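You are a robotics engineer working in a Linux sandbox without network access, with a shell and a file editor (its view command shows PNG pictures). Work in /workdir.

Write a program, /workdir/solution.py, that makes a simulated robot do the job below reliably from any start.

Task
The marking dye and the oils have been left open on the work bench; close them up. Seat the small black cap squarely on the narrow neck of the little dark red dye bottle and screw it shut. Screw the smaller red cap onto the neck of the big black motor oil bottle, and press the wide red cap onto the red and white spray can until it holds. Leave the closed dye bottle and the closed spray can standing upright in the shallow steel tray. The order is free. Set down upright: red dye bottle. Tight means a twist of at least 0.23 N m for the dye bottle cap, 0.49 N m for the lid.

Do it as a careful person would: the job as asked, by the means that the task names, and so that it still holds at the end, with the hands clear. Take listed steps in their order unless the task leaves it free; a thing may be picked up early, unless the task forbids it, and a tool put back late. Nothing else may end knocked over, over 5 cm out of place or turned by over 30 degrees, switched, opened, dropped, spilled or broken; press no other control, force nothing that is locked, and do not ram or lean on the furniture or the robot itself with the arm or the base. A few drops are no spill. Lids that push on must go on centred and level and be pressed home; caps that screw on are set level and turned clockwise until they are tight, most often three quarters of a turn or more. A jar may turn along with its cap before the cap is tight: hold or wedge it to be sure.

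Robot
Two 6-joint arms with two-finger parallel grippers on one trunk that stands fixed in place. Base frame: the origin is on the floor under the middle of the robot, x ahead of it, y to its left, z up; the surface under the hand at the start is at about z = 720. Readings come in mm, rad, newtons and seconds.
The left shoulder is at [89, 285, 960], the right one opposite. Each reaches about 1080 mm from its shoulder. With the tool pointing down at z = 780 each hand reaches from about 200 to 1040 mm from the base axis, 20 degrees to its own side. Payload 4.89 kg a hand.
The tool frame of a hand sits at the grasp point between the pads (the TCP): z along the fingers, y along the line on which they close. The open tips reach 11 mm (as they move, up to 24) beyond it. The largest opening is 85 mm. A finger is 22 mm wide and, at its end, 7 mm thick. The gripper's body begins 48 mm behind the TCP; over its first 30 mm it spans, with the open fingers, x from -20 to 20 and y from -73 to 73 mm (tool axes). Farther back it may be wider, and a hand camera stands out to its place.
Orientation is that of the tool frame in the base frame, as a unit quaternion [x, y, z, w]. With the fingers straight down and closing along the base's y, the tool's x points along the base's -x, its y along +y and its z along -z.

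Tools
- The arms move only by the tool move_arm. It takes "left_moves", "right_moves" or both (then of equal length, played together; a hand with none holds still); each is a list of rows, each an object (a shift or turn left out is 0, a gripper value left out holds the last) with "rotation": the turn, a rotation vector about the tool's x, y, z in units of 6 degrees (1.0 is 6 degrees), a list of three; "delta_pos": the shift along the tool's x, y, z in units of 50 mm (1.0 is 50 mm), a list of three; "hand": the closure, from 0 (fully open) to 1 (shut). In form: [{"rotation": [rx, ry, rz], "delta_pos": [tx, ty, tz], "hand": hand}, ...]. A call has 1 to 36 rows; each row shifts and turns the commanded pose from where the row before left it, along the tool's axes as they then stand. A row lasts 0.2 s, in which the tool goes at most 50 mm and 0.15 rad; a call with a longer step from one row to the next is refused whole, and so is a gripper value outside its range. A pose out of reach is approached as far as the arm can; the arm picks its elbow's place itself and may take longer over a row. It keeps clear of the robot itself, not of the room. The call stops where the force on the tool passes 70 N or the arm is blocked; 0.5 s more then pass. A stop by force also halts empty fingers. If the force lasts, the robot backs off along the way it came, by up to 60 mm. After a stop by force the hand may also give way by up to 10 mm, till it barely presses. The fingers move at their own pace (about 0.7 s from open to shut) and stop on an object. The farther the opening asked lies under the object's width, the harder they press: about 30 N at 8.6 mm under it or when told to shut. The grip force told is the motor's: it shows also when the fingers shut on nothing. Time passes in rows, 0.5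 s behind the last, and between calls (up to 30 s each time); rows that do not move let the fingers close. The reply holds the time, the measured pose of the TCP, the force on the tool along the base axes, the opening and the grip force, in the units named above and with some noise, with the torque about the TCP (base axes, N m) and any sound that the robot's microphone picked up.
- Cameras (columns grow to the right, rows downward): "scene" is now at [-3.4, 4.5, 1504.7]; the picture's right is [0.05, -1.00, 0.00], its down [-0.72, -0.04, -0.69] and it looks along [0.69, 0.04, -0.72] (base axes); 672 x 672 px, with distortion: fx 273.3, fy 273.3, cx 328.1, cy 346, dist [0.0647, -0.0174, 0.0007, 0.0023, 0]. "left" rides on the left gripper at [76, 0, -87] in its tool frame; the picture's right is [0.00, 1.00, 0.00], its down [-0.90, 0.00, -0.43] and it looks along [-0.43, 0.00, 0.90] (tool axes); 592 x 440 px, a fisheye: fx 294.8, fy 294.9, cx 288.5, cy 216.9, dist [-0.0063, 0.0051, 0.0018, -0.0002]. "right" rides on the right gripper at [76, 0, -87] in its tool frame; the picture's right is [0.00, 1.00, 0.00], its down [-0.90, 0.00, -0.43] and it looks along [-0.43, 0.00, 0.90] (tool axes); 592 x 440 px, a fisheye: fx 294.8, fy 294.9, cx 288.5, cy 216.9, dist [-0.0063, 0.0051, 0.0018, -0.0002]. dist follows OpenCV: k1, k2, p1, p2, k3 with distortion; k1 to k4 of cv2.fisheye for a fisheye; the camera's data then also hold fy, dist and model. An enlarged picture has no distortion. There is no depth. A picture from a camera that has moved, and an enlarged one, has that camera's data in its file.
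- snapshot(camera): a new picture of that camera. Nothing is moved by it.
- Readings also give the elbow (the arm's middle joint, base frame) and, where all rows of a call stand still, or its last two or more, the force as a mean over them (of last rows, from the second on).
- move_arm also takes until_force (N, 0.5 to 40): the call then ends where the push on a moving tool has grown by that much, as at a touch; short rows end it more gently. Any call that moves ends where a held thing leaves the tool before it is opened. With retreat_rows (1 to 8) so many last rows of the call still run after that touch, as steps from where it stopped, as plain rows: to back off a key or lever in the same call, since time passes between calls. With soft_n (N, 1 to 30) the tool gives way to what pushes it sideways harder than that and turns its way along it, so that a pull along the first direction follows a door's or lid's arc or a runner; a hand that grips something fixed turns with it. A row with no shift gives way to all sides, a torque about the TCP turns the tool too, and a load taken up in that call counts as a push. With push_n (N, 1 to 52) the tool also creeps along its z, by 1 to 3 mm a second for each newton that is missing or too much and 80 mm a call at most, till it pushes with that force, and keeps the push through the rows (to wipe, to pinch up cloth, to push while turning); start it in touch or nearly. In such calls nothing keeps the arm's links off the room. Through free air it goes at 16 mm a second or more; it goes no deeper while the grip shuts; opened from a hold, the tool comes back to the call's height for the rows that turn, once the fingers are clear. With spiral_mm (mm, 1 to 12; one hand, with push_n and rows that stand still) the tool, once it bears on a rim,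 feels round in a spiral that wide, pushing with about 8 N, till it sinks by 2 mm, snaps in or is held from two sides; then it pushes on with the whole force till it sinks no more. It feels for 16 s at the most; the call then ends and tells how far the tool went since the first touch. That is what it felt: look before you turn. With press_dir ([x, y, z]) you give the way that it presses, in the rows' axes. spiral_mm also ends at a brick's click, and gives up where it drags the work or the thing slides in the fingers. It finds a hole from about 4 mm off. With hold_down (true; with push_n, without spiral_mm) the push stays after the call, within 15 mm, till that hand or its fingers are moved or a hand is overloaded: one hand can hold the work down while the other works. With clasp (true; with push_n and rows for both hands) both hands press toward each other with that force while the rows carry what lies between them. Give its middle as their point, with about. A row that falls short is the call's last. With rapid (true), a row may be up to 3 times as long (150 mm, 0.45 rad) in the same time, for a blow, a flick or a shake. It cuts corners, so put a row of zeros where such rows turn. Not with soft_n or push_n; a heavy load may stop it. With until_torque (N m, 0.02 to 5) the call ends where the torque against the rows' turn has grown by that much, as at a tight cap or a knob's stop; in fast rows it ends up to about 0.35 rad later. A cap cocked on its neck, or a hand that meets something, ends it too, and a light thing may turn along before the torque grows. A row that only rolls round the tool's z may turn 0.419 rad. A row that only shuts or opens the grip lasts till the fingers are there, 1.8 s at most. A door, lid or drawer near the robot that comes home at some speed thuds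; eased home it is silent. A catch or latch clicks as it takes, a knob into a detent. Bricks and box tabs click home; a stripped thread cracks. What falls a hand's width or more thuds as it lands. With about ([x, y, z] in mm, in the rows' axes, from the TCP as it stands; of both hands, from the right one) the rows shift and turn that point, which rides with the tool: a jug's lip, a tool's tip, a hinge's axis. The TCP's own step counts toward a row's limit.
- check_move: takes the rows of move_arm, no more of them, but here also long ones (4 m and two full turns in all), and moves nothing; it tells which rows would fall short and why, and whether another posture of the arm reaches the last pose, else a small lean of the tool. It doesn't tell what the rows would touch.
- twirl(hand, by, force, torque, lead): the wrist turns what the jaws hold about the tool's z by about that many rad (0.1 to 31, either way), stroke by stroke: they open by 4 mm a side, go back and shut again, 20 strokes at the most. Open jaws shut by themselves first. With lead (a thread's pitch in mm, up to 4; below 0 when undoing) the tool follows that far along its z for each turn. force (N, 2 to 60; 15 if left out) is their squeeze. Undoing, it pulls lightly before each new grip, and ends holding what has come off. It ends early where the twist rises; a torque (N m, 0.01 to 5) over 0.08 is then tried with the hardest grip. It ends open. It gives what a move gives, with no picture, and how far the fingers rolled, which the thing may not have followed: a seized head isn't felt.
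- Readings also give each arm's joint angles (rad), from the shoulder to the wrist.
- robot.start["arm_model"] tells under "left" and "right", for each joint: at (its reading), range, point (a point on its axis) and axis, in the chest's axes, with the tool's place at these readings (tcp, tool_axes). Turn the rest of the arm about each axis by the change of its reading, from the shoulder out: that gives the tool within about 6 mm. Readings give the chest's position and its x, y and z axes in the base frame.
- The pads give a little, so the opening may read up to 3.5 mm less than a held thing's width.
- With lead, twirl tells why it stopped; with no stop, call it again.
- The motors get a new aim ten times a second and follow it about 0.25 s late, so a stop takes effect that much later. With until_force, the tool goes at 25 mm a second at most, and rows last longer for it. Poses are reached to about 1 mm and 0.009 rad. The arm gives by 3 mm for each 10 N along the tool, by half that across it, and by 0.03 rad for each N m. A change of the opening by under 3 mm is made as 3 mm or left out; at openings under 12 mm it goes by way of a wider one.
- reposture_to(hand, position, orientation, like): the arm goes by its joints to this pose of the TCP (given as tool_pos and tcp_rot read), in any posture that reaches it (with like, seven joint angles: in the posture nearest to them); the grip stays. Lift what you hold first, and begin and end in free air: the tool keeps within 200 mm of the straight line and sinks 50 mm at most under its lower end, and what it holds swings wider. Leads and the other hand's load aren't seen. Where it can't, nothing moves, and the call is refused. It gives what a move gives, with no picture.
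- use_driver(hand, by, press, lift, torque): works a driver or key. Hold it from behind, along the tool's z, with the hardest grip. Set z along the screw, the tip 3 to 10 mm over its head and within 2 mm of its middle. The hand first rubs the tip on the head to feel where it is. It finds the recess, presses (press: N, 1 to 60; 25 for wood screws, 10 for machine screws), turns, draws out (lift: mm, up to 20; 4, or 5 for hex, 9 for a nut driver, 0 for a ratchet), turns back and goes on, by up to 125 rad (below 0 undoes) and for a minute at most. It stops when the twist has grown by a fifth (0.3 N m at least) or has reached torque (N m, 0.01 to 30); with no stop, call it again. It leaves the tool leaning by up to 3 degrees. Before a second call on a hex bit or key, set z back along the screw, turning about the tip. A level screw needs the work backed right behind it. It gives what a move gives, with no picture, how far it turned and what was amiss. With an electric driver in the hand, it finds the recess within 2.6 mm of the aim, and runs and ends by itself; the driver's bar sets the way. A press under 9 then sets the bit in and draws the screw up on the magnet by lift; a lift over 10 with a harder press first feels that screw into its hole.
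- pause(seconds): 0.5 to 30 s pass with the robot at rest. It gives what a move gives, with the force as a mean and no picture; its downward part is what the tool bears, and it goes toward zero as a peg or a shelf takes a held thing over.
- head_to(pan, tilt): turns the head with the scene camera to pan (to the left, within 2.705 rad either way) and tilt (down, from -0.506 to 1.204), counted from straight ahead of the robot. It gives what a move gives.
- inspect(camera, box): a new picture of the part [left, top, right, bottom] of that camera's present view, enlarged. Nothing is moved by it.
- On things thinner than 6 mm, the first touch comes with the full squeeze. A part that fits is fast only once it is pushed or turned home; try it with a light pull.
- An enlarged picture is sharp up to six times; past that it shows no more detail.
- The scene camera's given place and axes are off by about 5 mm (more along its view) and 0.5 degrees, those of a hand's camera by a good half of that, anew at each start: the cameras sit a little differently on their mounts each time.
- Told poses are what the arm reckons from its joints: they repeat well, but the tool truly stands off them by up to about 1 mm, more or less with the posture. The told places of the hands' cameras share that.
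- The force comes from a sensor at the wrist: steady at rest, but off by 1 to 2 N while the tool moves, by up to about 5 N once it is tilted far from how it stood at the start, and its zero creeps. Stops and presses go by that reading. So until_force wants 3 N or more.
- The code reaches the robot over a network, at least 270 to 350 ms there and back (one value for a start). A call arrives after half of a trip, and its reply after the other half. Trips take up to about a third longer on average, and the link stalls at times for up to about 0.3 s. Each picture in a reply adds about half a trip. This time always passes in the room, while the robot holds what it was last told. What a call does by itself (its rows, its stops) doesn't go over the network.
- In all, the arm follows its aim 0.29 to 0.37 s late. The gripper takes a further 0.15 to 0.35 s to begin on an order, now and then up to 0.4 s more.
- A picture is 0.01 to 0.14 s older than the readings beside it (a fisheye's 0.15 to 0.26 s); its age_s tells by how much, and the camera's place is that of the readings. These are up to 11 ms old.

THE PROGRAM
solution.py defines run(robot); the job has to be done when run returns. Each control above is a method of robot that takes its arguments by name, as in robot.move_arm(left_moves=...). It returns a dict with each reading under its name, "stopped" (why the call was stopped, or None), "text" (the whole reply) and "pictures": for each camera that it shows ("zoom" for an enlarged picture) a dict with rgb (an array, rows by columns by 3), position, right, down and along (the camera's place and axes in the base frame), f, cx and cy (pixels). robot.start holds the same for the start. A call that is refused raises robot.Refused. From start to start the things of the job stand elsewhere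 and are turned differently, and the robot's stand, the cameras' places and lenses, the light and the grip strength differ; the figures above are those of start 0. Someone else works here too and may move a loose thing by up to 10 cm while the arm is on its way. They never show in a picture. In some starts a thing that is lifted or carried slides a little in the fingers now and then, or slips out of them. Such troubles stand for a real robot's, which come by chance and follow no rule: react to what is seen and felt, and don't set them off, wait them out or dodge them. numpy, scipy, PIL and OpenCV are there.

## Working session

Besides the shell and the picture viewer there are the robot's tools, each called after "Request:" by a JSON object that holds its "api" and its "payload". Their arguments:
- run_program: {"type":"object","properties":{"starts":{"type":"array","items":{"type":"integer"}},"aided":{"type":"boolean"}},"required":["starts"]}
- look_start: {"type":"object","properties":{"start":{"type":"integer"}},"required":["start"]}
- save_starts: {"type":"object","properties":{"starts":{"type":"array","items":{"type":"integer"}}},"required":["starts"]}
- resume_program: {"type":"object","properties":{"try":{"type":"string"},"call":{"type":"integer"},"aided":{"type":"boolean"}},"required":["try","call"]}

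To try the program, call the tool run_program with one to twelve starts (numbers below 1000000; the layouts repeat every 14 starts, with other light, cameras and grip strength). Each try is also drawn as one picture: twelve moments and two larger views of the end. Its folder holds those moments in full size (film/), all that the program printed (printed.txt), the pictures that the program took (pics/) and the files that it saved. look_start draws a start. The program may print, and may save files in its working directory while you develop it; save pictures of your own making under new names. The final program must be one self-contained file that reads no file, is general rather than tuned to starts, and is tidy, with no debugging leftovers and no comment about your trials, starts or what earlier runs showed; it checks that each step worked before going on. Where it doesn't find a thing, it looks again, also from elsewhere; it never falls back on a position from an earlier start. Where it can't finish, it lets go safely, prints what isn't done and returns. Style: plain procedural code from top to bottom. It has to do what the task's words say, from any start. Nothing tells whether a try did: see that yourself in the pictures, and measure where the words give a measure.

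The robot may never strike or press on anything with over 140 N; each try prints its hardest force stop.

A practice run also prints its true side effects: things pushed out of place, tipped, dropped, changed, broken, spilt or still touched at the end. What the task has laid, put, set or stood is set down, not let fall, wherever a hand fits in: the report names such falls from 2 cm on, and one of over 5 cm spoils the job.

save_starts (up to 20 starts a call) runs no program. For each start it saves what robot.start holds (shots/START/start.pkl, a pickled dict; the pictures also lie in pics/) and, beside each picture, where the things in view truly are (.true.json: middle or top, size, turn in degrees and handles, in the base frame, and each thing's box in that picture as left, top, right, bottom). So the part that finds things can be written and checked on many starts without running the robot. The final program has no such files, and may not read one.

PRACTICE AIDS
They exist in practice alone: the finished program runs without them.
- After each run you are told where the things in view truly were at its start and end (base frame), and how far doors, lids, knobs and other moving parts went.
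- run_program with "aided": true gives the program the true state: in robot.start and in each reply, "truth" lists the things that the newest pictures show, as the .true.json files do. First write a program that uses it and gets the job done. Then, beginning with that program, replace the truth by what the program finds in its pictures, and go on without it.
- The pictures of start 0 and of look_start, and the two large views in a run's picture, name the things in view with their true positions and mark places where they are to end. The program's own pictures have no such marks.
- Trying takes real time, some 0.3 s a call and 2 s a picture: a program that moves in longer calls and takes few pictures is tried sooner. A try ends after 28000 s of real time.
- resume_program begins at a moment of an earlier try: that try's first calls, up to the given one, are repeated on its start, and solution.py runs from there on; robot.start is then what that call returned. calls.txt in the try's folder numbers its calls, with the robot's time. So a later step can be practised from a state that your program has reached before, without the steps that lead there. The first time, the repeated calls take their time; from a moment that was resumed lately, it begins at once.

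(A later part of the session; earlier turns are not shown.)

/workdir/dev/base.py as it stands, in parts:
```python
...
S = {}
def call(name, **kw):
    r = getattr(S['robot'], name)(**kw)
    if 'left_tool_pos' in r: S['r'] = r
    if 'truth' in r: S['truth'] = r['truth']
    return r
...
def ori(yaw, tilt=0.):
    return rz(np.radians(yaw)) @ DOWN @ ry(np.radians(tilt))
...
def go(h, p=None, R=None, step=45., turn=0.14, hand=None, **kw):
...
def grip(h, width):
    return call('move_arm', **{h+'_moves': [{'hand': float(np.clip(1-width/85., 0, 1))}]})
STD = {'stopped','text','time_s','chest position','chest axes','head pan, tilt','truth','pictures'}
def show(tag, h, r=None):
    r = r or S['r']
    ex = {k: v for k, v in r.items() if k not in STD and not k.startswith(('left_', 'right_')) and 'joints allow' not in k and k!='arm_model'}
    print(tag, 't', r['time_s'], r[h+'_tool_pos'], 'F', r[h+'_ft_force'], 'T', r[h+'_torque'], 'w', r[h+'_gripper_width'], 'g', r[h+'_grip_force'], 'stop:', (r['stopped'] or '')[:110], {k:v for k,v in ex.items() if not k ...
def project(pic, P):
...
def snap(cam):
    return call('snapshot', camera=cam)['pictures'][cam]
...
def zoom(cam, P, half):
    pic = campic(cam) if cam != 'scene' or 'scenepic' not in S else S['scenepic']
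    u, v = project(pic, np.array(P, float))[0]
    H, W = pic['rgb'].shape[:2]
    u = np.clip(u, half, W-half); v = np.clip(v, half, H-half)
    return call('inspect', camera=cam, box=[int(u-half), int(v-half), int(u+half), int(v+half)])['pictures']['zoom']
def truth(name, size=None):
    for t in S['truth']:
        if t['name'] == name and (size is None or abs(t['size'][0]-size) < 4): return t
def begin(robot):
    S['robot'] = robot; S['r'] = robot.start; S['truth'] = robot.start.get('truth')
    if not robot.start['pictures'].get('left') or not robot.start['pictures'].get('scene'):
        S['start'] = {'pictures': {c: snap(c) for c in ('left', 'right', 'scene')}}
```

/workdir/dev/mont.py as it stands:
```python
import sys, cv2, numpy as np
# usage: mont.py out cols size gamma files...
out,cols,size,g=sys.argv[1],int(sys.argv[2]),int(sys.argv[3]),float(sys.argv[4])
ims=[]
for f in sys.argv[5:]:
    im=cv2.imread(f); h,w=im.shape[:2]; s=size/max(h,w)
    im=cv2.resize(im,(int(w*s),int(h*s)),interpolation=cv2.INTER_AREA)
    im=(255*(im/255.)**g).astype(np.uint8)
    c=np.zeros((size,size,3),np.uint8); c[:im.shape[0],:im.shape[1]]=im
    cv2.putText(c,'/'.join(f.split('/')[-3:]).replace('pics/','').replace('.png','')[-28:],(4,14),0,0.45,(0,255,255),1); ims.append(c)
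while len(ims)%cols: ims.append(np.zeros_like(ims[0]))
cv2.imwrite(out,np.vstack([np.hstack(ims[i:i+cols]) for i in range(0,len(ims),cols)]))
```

View /workdir/dev/a.png

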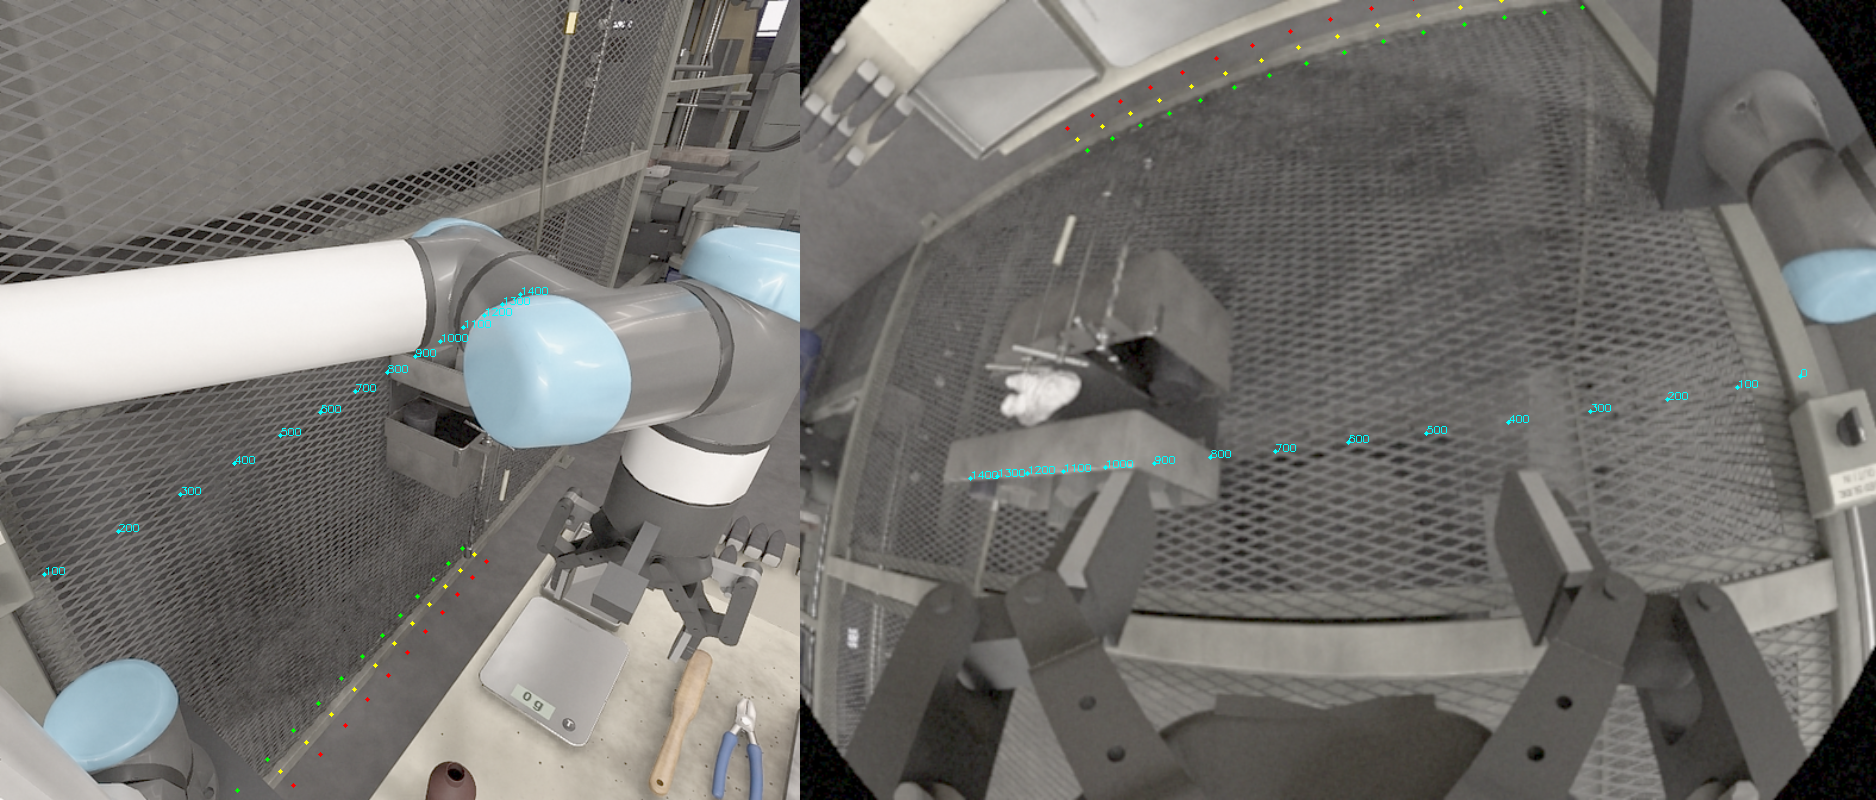

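```bash
cd /workdir
cat > dev/e5.py <<'EOF'
def nadir(h,P,dz,yaw=0):
    R=ori(yaw); cam=R@np.array([76,0,-87.])
    go(h,np.array(P,float)+[-cam[0],-cam[1],dz],R)
def run(robot):
    begin(robot)
    out={}
    go('left',[480,380,1150],ori(0))
    go('right',[480,-380,1150],ori(0))
    call('head_to',pan=0,tilt=0.95); S['scenepic']=snap('scene')
    dye=np.array([464,227,720.]); oil=np.array([449,-20,720.]); can=np.array([388,-198,720.])
    out['tray_scene']=zoom('scene',[968,115,731],56)
    for n,P,top in (('dye',dye,139),('oil',oil,223),('can',can,162)):
        go('right',[P[0],P[1]-40,1100],ori(0))
        go('right',P+[0,0,top+70]); out[n+'_obl']=zoom('right',P+[0,0,top],70)
        nadir('right',P+[0,0,top],70); out[n+'_nad']=zoom('right',P+[0,0,top],80)
        go('right',[P[0],P[1]-40,1100],ori(0))
    go('right',[480,-380,1150],ori(0))
    # side views from the far side
    for n,P,top in (('dye',dye,139),('oil',oil,223),('can',can,162)):
        go('left',[P[0]+170,P[1],1100],ori(0,45))
        go('left',[P[0]+170,P[1],1000],ori(0,90))
        go('left',[P[0]+170,P[1],830],ori(0,90)); show(n,'left')
        out[n+'_side']=zoom('left',P+[0,0,top/2],120 if n!='oil' else 150)
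        go('left',[P[0]+170,P[1],1000],ori(0,90))
        go('left',[P[0]+170,P[1],1100],ori(0,45))
    go('left',[800,150,1000],ori(0,-20)); out['tray']=zoom('left',[968,115,731],120)
    pickle.dump(out,open('p.pkl','wb'))
EOF
cat dev/base.py dev/e5.py > solution.py
```

```text
(no output)
```

Request:
{"api": "run_program", "payload": {"starts": [11], "aided": true}}

```text
start 11: the program ran to its end; ended at 62 s after 44 calls; force stops 0; side effects: none; picture: runs/009_start11/film.png
truly, at the start (base frame, mm): marking dye bottle middle [464.0, 227.0, 789.0], turned -85.0 degrees; steel parts tray middle [968.0, 115.0, 731.0], turned 165.0 degrees; motor oil bottle middle [449.0, -20.0, 831.0], turned -80.0 degrees; penetrating oil can middle [388.0, -198.0, 801.0], turned -114.0 degrees; bench scale tare button middle [571.0, 185.0, 739.0], slid to -0.0 (shut 0.0, open 2.0); lid middle [357.0, -90.0, 743.0], turned -90.0 degrees
truly, at the end (base frame, mm): marking dye bottle middle [464.0, 227.0, 789.0], turned -85.0 degrees; steel parts tray middle [968.0, 115.0, 731.0], turned 165.0 degrees; motor oil bottle middle [449.0, -20.0, 831.0], turned -80.0 degrees; penetrating oil can middle [388.0, -198.0, 801.0], turned -114.0 degrees; wire brush middle [682.0, 65.0, 740.0], turned 0.0 degrees; bench scale middle [657.0, 240.0, 729.0], turned -90.0 degrees; pliers middle [699.0, -23.0, 728.0], turned 5.0 degrees; bench scale tare button middle [571.0, 185.0, 739.0], slid to -0.0 (shut 0.0, open 2.0); steel pipe foot middle [840.0, -150.0, 759.0], turned -90.0 degrees; long tee wrench middle [953.0, 504.0, 790.0], turned -104.0 degrees; hammer head middle [1155.0, 133.0, 734.0], turned -90.0 degrees; hammer head middle [1155.0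, 164.0, 734.0], turned -90.0 degrees; hammer head middle [1155.0, 201.0, 734.0], turned -91.0 degrees; hammer head middle [1158.0, 75.0, 734.0], turned -90.0 degrees
truly, parts that move: bench scale tare button slides from 0 (shut) to 2 (open) mm: -0 at the start, -0 to -0 on the way, -0 at the end
dye t 39.5 [631.7, 227.4, 873.6] F [-2.4, -0.7, 1.7] T [-0.01, -0.33, -0.04] w 85.3 g 0.1 stop:  {'left hand out of reach, approached as far as the arm can': 'row 5 (row 5: joint 3 at its end (1 is at the shoulder); short by 44.0 mm and 0.087 rad)'}
oil t 48.2 [622.3, 82.3, 1078.7] F [-1.1, 0.1, 1.3] T [-0.02, -0.29, 0.03] w 85.3 g 0.0 stop:  {'left hand out of reach, approached as far as the arm can': 'row 1 (row 1: joint 3 at its end (1 is at the shoulder); short by 20.0 mm and 0.052 rad)'}
can t 54.6 [610.6, 50.5, 1061.7] F [-1.1, 0.7, 1.7] T [-0.07, -0.33, 0.11] w 85.3 g 0.1 stop:  {'left hand out of reach, approached as far as the arm can': 'row 1 (row 1: joint 3 at its end (1 is at the shoulder); short by 20.0 mm and 0.052 rad)'}
```

```bash
cd /workdir; python3 dev/mont.py dev/a.png 4 450 0.7 runs/009_start11/pics/*zoom.png
```

```text
(no output)
```

View /workdir/dev/a.png

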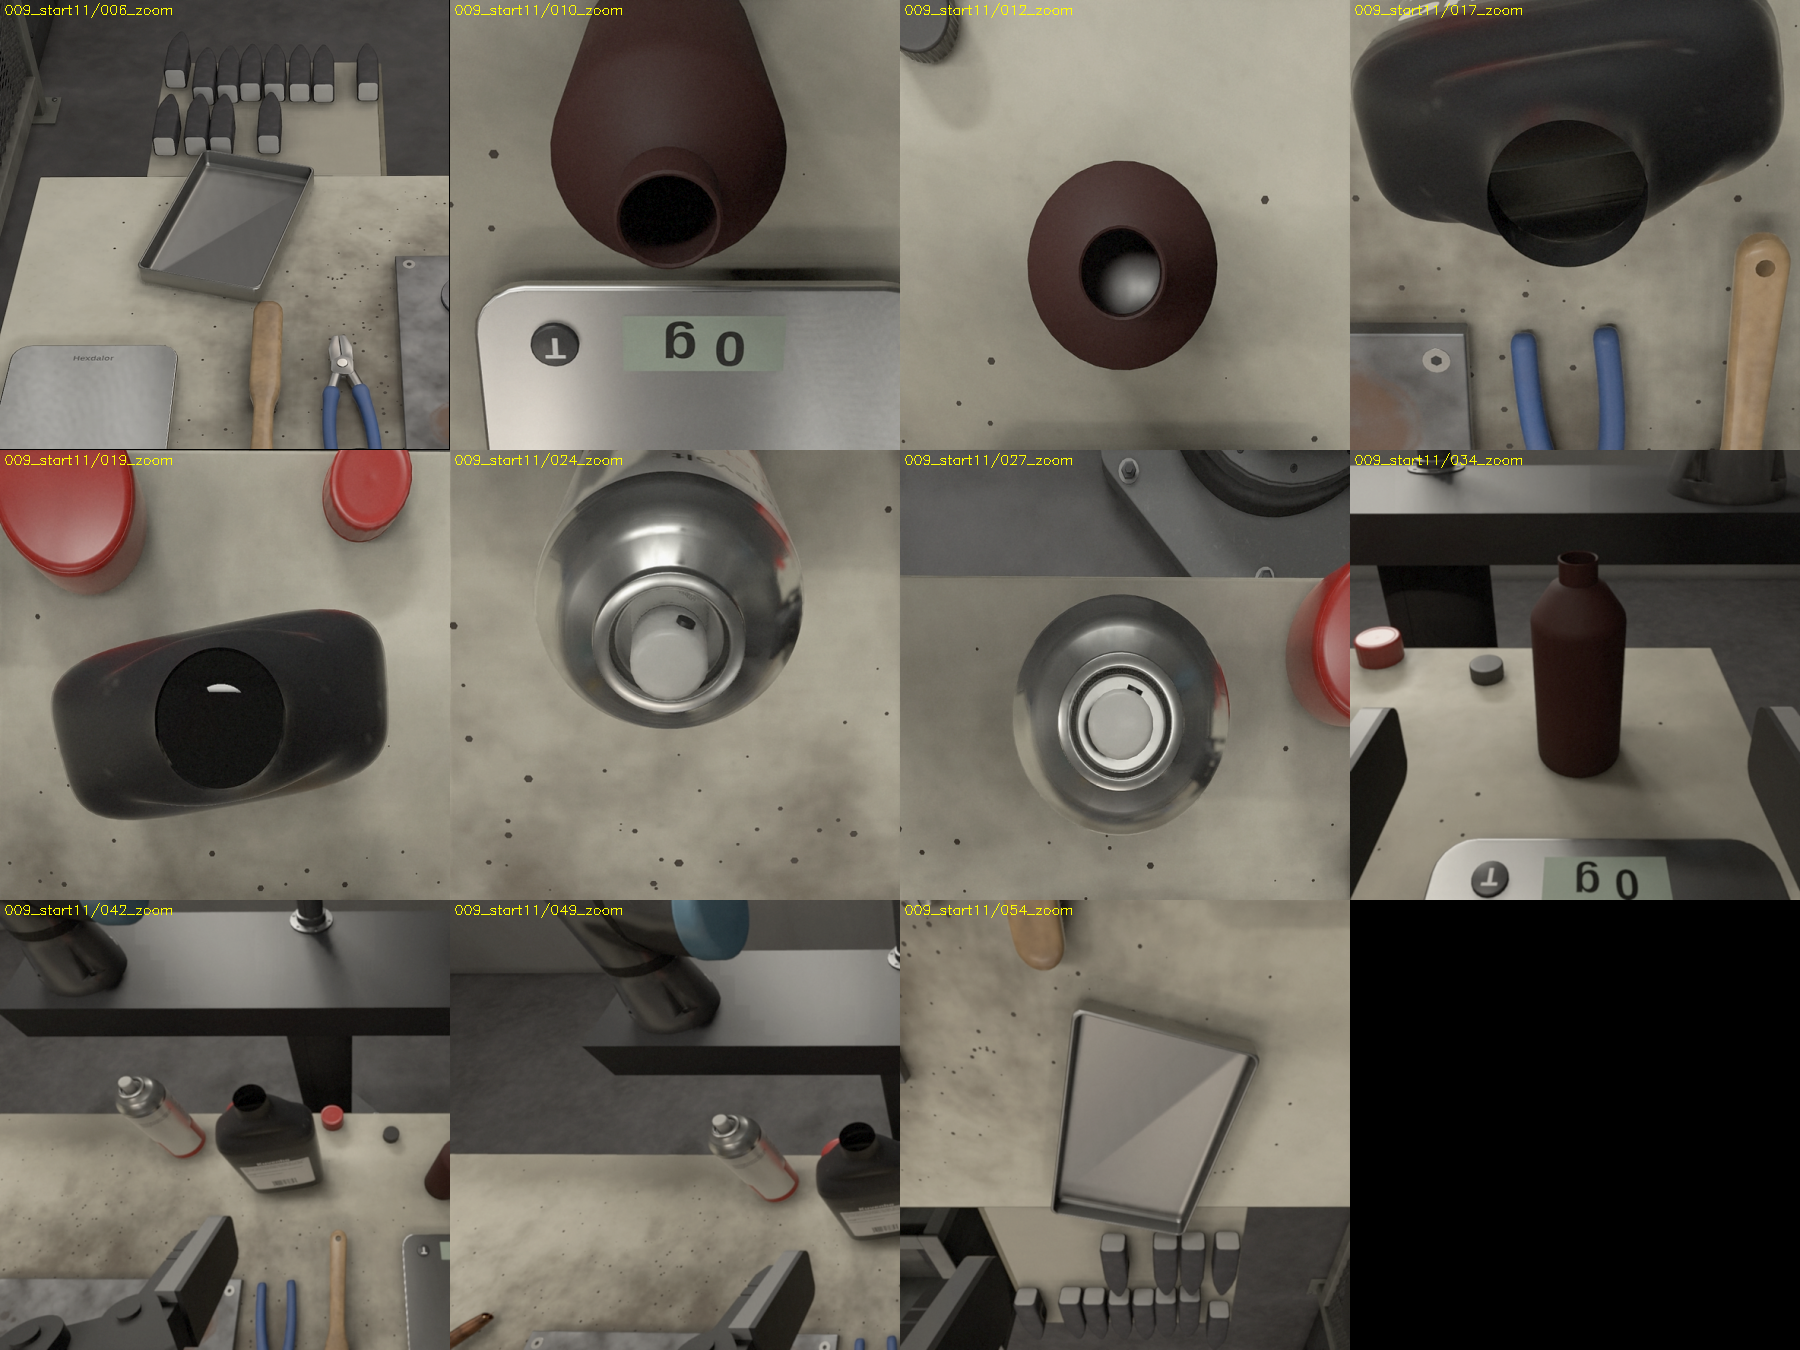

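```bash
cd /workdir; cat > dev/v3.py <<'EOF'
exec(open('dev/base.py').read())
O=pickle.load(open('runs/009_start11/p.pkl','rb'))
def rect(pic,c,z,half,n=560,g=0.6):
    a=np.linspace(-half,half,n); X,Y=np.meshgrid(a,a,indexing='ij')
    P=np.stack([c[0]+X,c[1]+Y,np.full_like(X,z)],-1).reshape(-1,3)
    uv=project(pic,P).reshape(n,n,2).astype(np.float32)
    im=cv2.remap(pic['rgb'],uv[...,0],uv[...,1],cv2.INTER_LINEAR)
    im=(255*(im/255.)**g).astype(np.uint8)
    for t in range(-int(half//5)*5,int(half)+1,5):
        k=int((t+half)/(2*half)*(n-1)); 
        for p in ((k,n//2),(n//2,k)): cv2.circle(im,p,2 if t%10==0 else 1,(255,255,0),-1)
    return im
def side(pic,c,n=560):
    v=np.array([c[0],c[1],0])-pic['position']; v[2]=0; v/=np.linalg.norm(v); s=np.array([v[1],-v[0],0])
    a=np.linspace(-120,120,n); zz=np.linspace(950,710,n); Z,A=np.meshgrid(zz,a,indexing='ij')
    P=np.array([c[0],c[1],0])+A[...,None]*s+Z[...,None]*[0,0,1]
    uv=project(pic,P.reshape(-1,3)).reshape(n,n,2).astype(np.float32)
    im=cv2.remap(pic['rgb'],uv[...,0],uv[...,1],cv2.INTER_LINEAR)
    im=(255*(im/255.)**0.6).astype(np.uint8)
    for z in range(720,950,10):
        for t in (-30,0,30): cv2.circle(im,(int((t+120)/240*(n-1)),int((950-z)/240*(n-1))),2 if (z-720)%50==0 else 1,(255,255,0),-1)
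    return im
r=[[rect(O['dye_nad'],(464,227),859,28),rect(O['dye_obl'],(464,227),859,28),side(O['dye_side'],(464,227))],
[rect(O['oil_nad'],(449,-20),943,56),rect(O['oil_obl'],(449,-20),943,56),side(O['can_side'],(388,-198))],
[rect(O['can_nad'],(388,-198),862,35),rect(O['can_obl'],(388,-198),862,35),side(O['oil_side'],(449,-20))]]
cv2.imwrite('dev/a.png',np.vstack([np.hstack(x) for x in r])[...,::-1])
EOF
python3 dev/v3.py
```

```text
(no output)
```

View /workdir/dev/a.png

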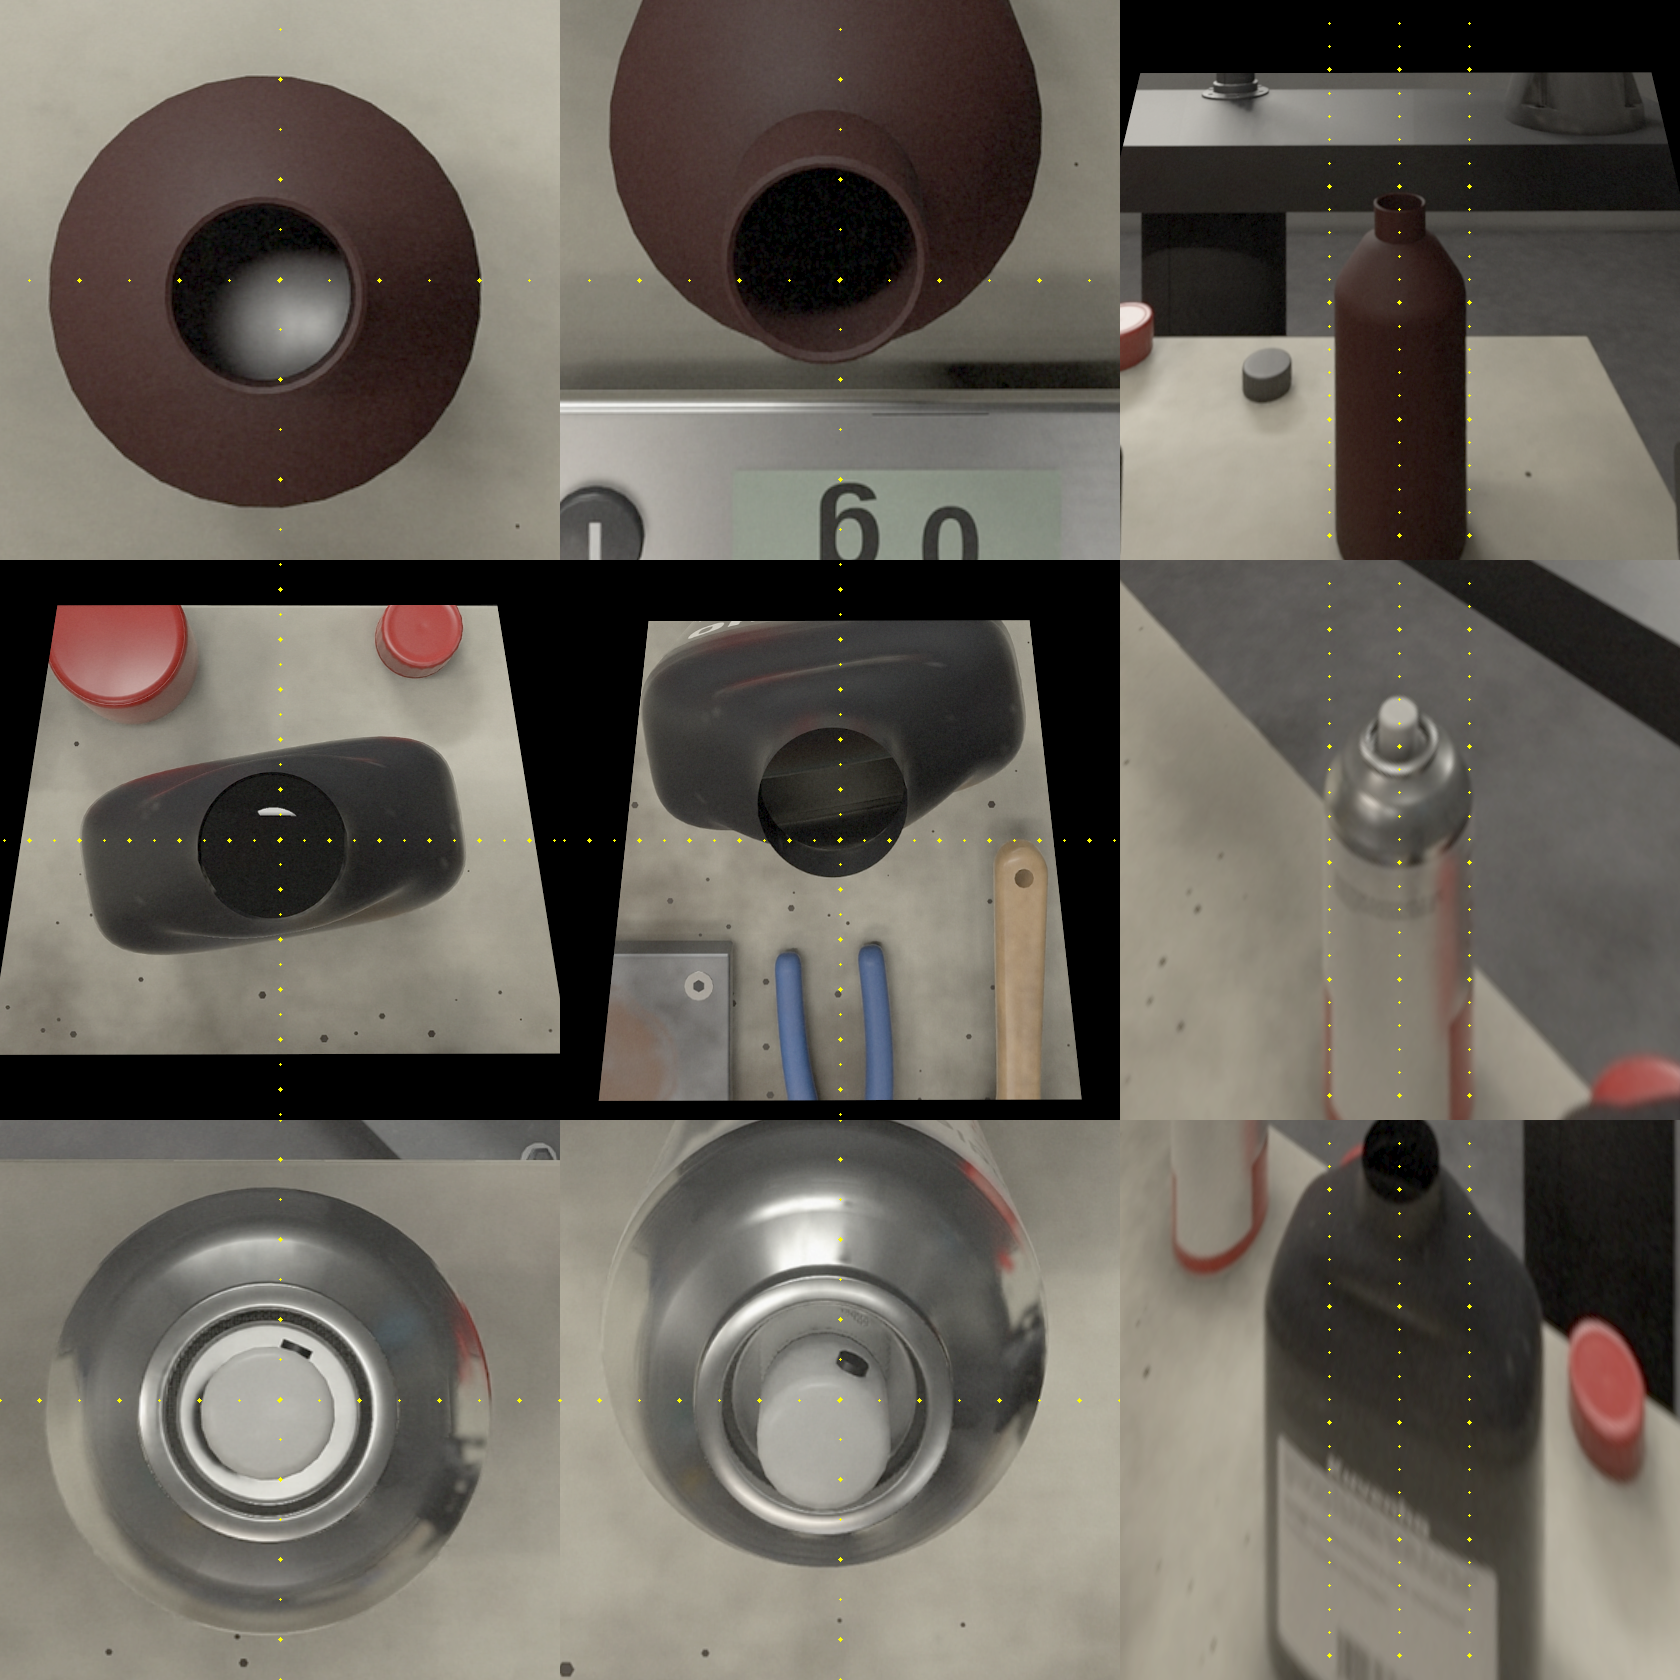

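```bash
cd /workdir; cat runs/007_start0/calls.txt | sed -n 44,56p | tr '\n' ';'; cat > dev/e6.py <<'EOF'
def tr():
    zoom('right',[514,305,860],80)
    print('    ',[(t['centre'],t['yaw'],t['tilt']) for t in (truth('dye bottle cap'),truth('marking dye bottle')) if t])
def sh(tag):
    r=S['r']; print(tag,r['right_tool_pos'],'F',r['right_ft_force'],'T',r['right_torque'],'j6',r['right_joint angles'][6],'w',r['right_gripper_width'],(r['stopped'] or '')[:70],r.get('sound',''),[k for k in r if k not in STD and not k.startswith(('left','right_','stopped'))])
def run(robot):
    begin(robot)
    tr()
    for push in (10,20,30):
        call('move_arm',right_moves=[{}]*4,push_n=push); sh('push%d'%push)
        for i in range(3):
            call('move_arm',right_moves=[{'rotation':[0,0,0.7]}]*4,push_n=push,until_torque=0.35); sh('turn')
            tr()
            if S['r']['stopped']: break
        if S['r']['stopped']: break
EOF
cat dev/base.py dev/e6.py > solution.py
```

```text
44 76.8 s move_arm;45 77.2 s inspect;46 79.4 s move_arm;47 80.8 s move_arm;48 82.2 s move_arm;49 82.6 s inspect;50 84.2 s move_arm;51 85.7 s move_arm;52 86.0 s inspect;53 87.7 s move_arm;54 89.2 s move_arm;55 89.5 s inspect;56 128.1 s twirl;
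```

Request:
{"api": "resume_program", "payload": {"try": "runs/007_start0", "call": 55, "aided": true}}

```text
start 0: the program ran to its end; ended at 114 s after 25 calls; force stops 0; side effects: red flask/cap is still touched; picture: runs/010_start0/film.png
truly, at the start (base frame, mm): marking dye bottle middle [514.0, 305.0, 789.0], turned 32.0 degrees; steel parts tray middle [956.0, 210.0, 731.0], turned -88.0 degrees; motor oil bottle middle [594.0, -20.0, 831.0], turned -174.0 degrees; penetrating oil can middle [402.0, -253.0, 801.0], turned 98.0 degrees; worn dressing stone middle [980.0, 650.0, 1055.0], turned -100.0 degrees; bench scale middle [751.0, 240.0, 729.0], turned -90.0 degrees; bench scale tare button middle [665.0, 185.0, 739.0], slid to -0.0 (shut 0.0, open 2.0); long tee wrench middle [953.0, 504.0, 790.0], turned -104.0 degrees; grease tin lid middle [965.0, 662.0, 926.0], turned -90.0 degrees; steel tee bracket middle [715.0, -280.0, 757.0], turned -86.0 degrees; lid middle [451.0, -90.0, 743.0], turned -90.0 degrees; worn dressing stone middle [1065.0, 605.0, 1057.0], turned -55.0 degrees; grease tin middle [965.0, 662.0, 867.0], turned -90.0 degrees; middle tee wrench middle [1030.0, 494.0, 805.0], turned -52.0 degrees
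truly, at the end (base frame, mm): marking dye bottle middle [516.0, 305.0, 790.0], turned 31.0 degrees; steel parts tray middle [956.0, 210.0, 731.0], turned -88.0 degrees; motor oil bottle middle [594.0, -20.0, 831.0], turned -174.0 degrees; penetrating oil can middle [402.0, -253.0, 801.0], turned 98.0 degrees; dye bottle cap middle [517.0, 305.0, 856.0], turned 143.0 degrees; bench scale tare button middle [665.0, 185.0, 739.0], slid to -0.0 (shut 0.0, open 2.0); bench scale middle [751.0, 240.0, 729.0], turned -90.0 degrees; lid middle [441.0, 50.0, 731.0], turned -90.0 degrees; worn dressing stone middle [965.0, 575.0, 1059.0], turned -65.0 degrees; worn dressing stone middle [980.0, 650.0, 1055.0], turned -100.0 degrees; wire brush middle [776.0, 65.0, 740.0], turned 0.0 degrees; lid middle [451.0, -90.0, 743.0], turned -90.0 degrees; worn dressing stone middle [1065.0, 605.0, 1057.0], turned -55.0 degrees; grease tin lid middle [965.0, 662.0, 926.0], turned -90.0 degrees
truly, parts that move: bench scale tare button slides from 0 (shut) to 2 (open) mm: -0 at the start, -0 to -0 on the way, -0 at the end
789.0], 31.0, 0)]
turn [514.7, 305.4, 873.6] F [0.1, 1.2, 9.5] T [-0.07, 0.07, 0.02] j6 3.058 w 27.5   ['right hand out of reach, approached as far as the arm can', "right joints allow a turn about the tool's z of"]
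     [([515.0, 305.0, 856.0], 144.0, 0), ([515.0, 305.0, 789.0], 31.0, 0)]
turn [514.7, 305.4, 873.6] F [0.0, 1.1, 9.9] T [-0.07, 0.05, 0.01] j6 3.058 w 27.5   ['right hand out of reach, approached as far as the arm can', "right joints allow a turn about the tool's z of"]
     [([515.0, 305.0, 856.0], 144.0, 0), ([515.0, 305.0, 789.0], 31.0, 0)]
push20 [515.2, 304.9, 873.6] F [-3.0, 2.0, 20.4] T [-0.09, 0.19, 0.0] j6 3.056 w 27.5   ["right joints allow a turn about the tool's z of"]
turn [515.3, 304.9, 873.6] F [-3.3, 2.0, 20.4] T [-0.09, 0.13, -0.02] j6 3.056 w 27.5   ['right hand out of reach, approached as far as the arm can', "right joints allow a turn about the tool's z of"]
     [([515.0, 305.0, 856.0], 144.0, 0), ([515.0, 305.0, 790.0], 31.0, 0)]
turn [515.4, 304.9, 873.6] F [-3.2, 2.0, 20.1] T [-0.08, 0.11, -0.02] j6 3.056 w 27.5   ['right hand out of reach, approached as far as the arm can', "right joints allow a turn about the tool's z of"]
     [([515.0, 305.0, 856.0], 144.0, 0), ([515.0, 305.0, 790.0], 31.0, 0)]
turn [515.4, 304.9, 873.6] F [-2.8, 1.9, 20.4] T [-0.09, 0.15, -0.01] j6 3.056 w 27.5   ['right hand out of reach, approached as far as the arm can', "right joints allow a turn about the tool's z of"]
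     [([515.0, 305.0, 856.0], 144.0, 0), ([515.0, 305.0, 790.0], 31.0, 0)]
push30 [515.6, 305.0, 873.5] F [-5.1, -0.2, 31.2] T [-0.15, 0.19, -0.01] j6 3.056 w 27.5   ["right joints allow a turn about the tool's z of"]
turn [516.2, 304.8, 873.6] F [-6.0, 1.3, 30.9] T [-0.08, 0.32, 0.02] j6 3.061 w 27.5   ['right hand out of reach, approached as far as the arm can', "right joints allow a turn about the tool's z of"]
     [([516.0, 305.0, 856.0], 143.0, 0), ([516.0, 305.0, 790.0], 31.0, 0)]
turn [516.4, 304.9, 873.6] F [-6.0, 1.6, 30.6] T [-0.12, 0.27, 0.0] j6 3.061 w 27.5   ['right hand out of reach, approached as far as the arm can', "right joints allow a turn about the tool's z of"]
     [([516.0, 305.0, 856.0], 143.0, 0), ([516.0, 305.0, 790.0], 31.0, 0)]
turn [516.4, 304.9, 873.6] F [-5.9, 1.3, 31.0] T [-0.09, 0.24, -0.01] j6 3.061 w 27.5   ['right hand out of reach, approached as far as the arm can', "right joints allow a turn about the tool's z of"]
     [([517.0, 305.0, 856.0], 143.0, 0), ([516.0, 305.0, 790.0], 31.0, 0)]
```

```bash
cd /workdir; python3 - <<'EOF'
s=open('dev/e6.py').read()
i=s.index('def run')
s=s[:i]+'''def run(robot):
    begin(robot)
    grip('right',38); call('move_arm',right_moves=[{'rotation':[0,0,-3.5]}]*10); grip('right',0)
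    for push in (15,30):
        call('move_arm',right_moves=[{}]*4,push_n=push); sh('push%d'%push)
        for i in range(5):
            call('move_arm',right_moves=[{'rotation':[0,0,0.7]}]*4,push_n=push,until_torque=0.35); sh('turn')
            tr()
            if S['r']['stopped']: break
'''
open('dev/e6.py','w').write(s)
EOF
cat dev/base.py dev/e6.py > solution.py
```

```text
(no output)
```

Request:
{"api": "resume_program", "payload": {"try": "runs/007_start0", "call": 55, "aided": true}}

```text
start 0: the program ran to its end; ended at 126 s after 28 calls; force stops 0; side effects: red flask/cap is still touched; picture: runs/011_start0/film.png
truly, at the start (base frame, mm): marking dye bottle middle [514.0, 305.0, 789.0], turned 32.0 degrees; steel parts tray middle [956.0, 210.0, 731.0], turned -88.0 degrees; motor oil bottle middle [594.0, -20.0, 831.0], turned -174.0 degrees; penetrating oil can middle [402.0, -253.0, 801.0], turned 98.0 degrees; worn dressing stone middle [980.0, 650.0, 1055.0], turned -100.0 degrees; bench scale middle [751.0, 240.0, 729.0], turned -90.0 degrees; bench scale tare button middle [665.0, 185.0, 739.0], slid to -0.0 (shut 0.0, open 2.0); long tee wrench middle [953.0, 504.0, 790.0], turned -104.0 degrees; grease tin lid middle [965.0, 662.0, 926.0], turned -90.0 degrees; steel tee bracket middle [715.0, -280.0, 757.0], turned -86.0 degrees; lid middle [451.0, -90.0, 743.0], turned -90.0 degrees; worn dressing stone middle [1065.0, 605.0, 1057.0], turned -55.0 degrees; grease tin middle [965.0, 662.0, 867.0], turned -90.0 degrees; middle tee wrench middle [1030.0, 494.0, 805.0], turned -52.0 degrees
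truly, at the end (base frame, mm): marking dye bottle middle [516.0, 306.0, 789.0], turned -61.0 degrees; steel parts tray middle [956.0, 210.0, 731.0], turned -88.0 degrees; motor oil bottle middle [594.0, -20.0, 831.0], turned -174.0 degrees; penetrating oil can middle [402.0, -253.0, 801.0], turned 98.0 degrees; dye bottle cap middle [516.0, 306.0, 856.0], turned -17.0 degrees; bench scale tare button middle [665.0, 185.0, 739.0], slid to -0.0 (shut 0.0, open 2.0); bench scale middle [751.0, 240.0, 729.0], turned -90.0 degrees; lid middle [441.0, 50.0, 731.0], turned -90.0 degrees; worn dressing stone middle [965.0, 575.0, 1059.0], turned -65.0 degrees; worn dressing stone middle [980.0, 650.0, 1055.0], turned -100.0 degrees; wire brush middle [776.0, 65.0, 740.0], turned 0.0 degrees; lid middle [451.0, -90.0, 743.0], turned -90.0 degrees; worn dressing stone middle [1065.0, 605.0, 1057.0], turned -55.0 degrees; grease tin lid middle [965.0, 662.0, 926.0], turned -90.0 degrees
truly, parts that move: bench scale tare button slides from 0 (shut) to 2 (open) mm: -0 at the start, -0 to -0 on the way, -0 at the end
push15 [514.7, 305.0, 869.6] F [-1.7, -2.5, 15.0] T [-0.1, 0.1, 0.0] j6 -0.716 w 27.3   ["right joints allow a turn about the tool's z of"]
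turn [514.5, 305.2, 869.4] F [-1.9, -2.0, 15.1] T [-0.18, 0.12, 0.04] j6 -0.422 w 27.3   ["right joints allow a turn about the tool's z of"]
     [([515.0, 306.0, 856.0], 133.0, 0), ([515.0, 306.0, 789.0], 31.0, 0)]
turn [514.5, 305.4, 869.1] F [-2.0, -2.6, 16.3] T [-0.11, 0.13, 0.05] j6 -0.131 w 27.3   ["right joints allow a turn about the tool's z of"]
     [([515.0, 306.0, 856.0], 117.0, 0), ([515.0, 306.0, 789.0], 31.0, 0)]
turn [514.4, 305.7, 868.9] F [-1.1, -2.0, 14.5] T [-0.14, 0.22, 0.05] j6 0.164 w 27.3   ["right joints allow a turn about the tool's z of"]
     [([515.0, 306.0, 856.0], 100.0, 0), ([515.0, 306.0, 789.0], 31.0, 0)]
turn [514.3, 305.6, 868.8] F [-1.4, 0.3, 14.2] T [-0.15, 0.12, 0.1] j6 0.449 w 27.3   ["right joints allow a turn about the tool's z of"]
     [([515.0, 306.0, 856.0], 83.0, 0), ([515.0, 306.0, 789.0], 31.0, 0)]
turn [514.8, 305.6, 868.7] F [0.1, -0.7, 15.7] T [-0.25, 0.11, 0.14] j6 0.744 w 27.3   ["right joints allow a turn about the tool's z of"]
     [([516.0, 306.0, 856.0], 67.0, 0), ([516.0, 306.0, 789.0], 16.0, 0)]
push30 [514.9, 305.7, 868.6] F [-2.0, -2.3, 29.6] T [-0.25, 0.1, 0.07] j6 0.745 w 27.3   ["right joints allow a turn about the tool's z of"]
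turn [515.6, 307.1, 868.7] F [-0.7, -1.0, 29.4] T [-0.13, 0.04, 0.2] j6 1.031 w 27.3   ["right joints allow a turn about the tool's z of"]
     [([517.0, 307.0, 856.0], 50.0, 0), ([517.0, 307.0, 789.0], 5.0, 0)]
turn [515.6, 307.0, 868.7] F [0.1, -1.3, 31.1] T [-0.14, 0.09, 0.22] j6 1.328 w 27.3   ["right joints allow a turn about the tool's z of"]
     [([517.0, 307.0, 856.0], 33.0, 0), ([517.0, 307.0, 789.0], -11.0, 0)]
turn [515.6, 306.6, 868.2] F [1.2, 0.2, 29.3] T [-0.16, 0.1, 0.2] j6 1.627 w 27.3   ["right joints allow a turn about the tool's z of"]
     [([517.0, 306.0, 856.0], 16.0, 0), ([517.0, 306.0, 789.0], -28.0, 0)]
turn [516.1, 306.4, 868.2] F [1.3, 0.2, 29.3] T [-0.24, 0.09, 0.22] j6 1.918 w 27.3   ["right joints allow a turn about the tool's z of"]
     [([517.0, 306.0, 856.0], 0.0, 0), ([517.0, 306.0, 789.0], -45.0, 0)]
turn [515.7, 306.6, 868.2] F [-0.5, 0.0, 29.2] T [-0.21, 0.09, 0.2] j6 2.21 w 27.3   ["right joints allow a turn about the tool's z of"]
     [([516.0, 306.0, 856.0], -17.0, 0), ([516.0, 306.0, 789.0], -61.0, 0)]
```

Request:
{"api": "save_starts", "payload": {"starts": [14,15,16,17,18,19,20,21,22,23,24,25,26,27,28,29,30,31,32,33]}}

```text
shots/14: start.pkl, pics/000_scene.true.json, pics/000_right.true.json, pics/000_left.true.json
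shots/15: start.pkl, pics/000_scene.true.json, pics/000_right.true.json, pics/000_left.true.json
shots/16: start.pkl, pics/000_scene.true.json, pics/000_right.true.json, pics/000_left.true.json
shots/17: start.pkl, pics/000_scene.true.json, pics/000_right.true.json, pics/000_left.true.json
shots/18: start.pkl, pics/000_scene.true.json, pics/000_right.true.json, pics/000_left.true.json
shots/19: start.pkl, pics/000_scene.true.json, pics/000_right.true.json, pics/000_left.true.json
shots/20: start.pkl, pics/000_scene.true.json, pics/000_right.true.json, pics/000_left.true.json
shots/21: start.pkl, pics/000_scene.true.json, pics/000_right.true.json, pics/000_left.true.json
shots/22: start.pkl, pics/000_scene.true.json, pics/000_right.true.json, pics/000_left.true.json
shots/23: start.pkl, pics/000_scene.true.json, pics/000_right.true.json, pics/000_left.true.json
shots/24: start.pkl, pics/000_scene.true.json, pics/000_right.true.json, pics/000_left.true.json
shots/25: start.pkl, pics/000_scene.true.json, pics/000_right.true.json, pics/000_left.true.json
shots/26: start.pkl, pics/000_scene.true.json, pics/000_right.true.json, pics/000_left.true.json
shots/27: start.pkl, pics/000_scene.true.json, pics/000_right.true.json, pics/000_left.true.json
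shots/28: start.pkl, pics/000_scene.true.json, pics/000_right.true.json, pics/000_left.true.json
shots/29: start.pkl, pics/000_scene.true.json, pics/000_right.true.json, pics/000_left.true.json
shots/30: start.pkl, pics/000_scene.true.json, pics/000_right.true.json, pics/000_left.true.json
shots/31: start.pkl, pics/000_scene.true.json, pics/000_right.true.json, pics/000_left.true.json
shots/32: start.pkl, pics/000_scene.true.json, pics/000_right.true.json, pics/000_left.true.json
shots/33: start.pkl, pics/000_scene.true.json, pics/000_right.true.json, pics/000_left.true.json
```

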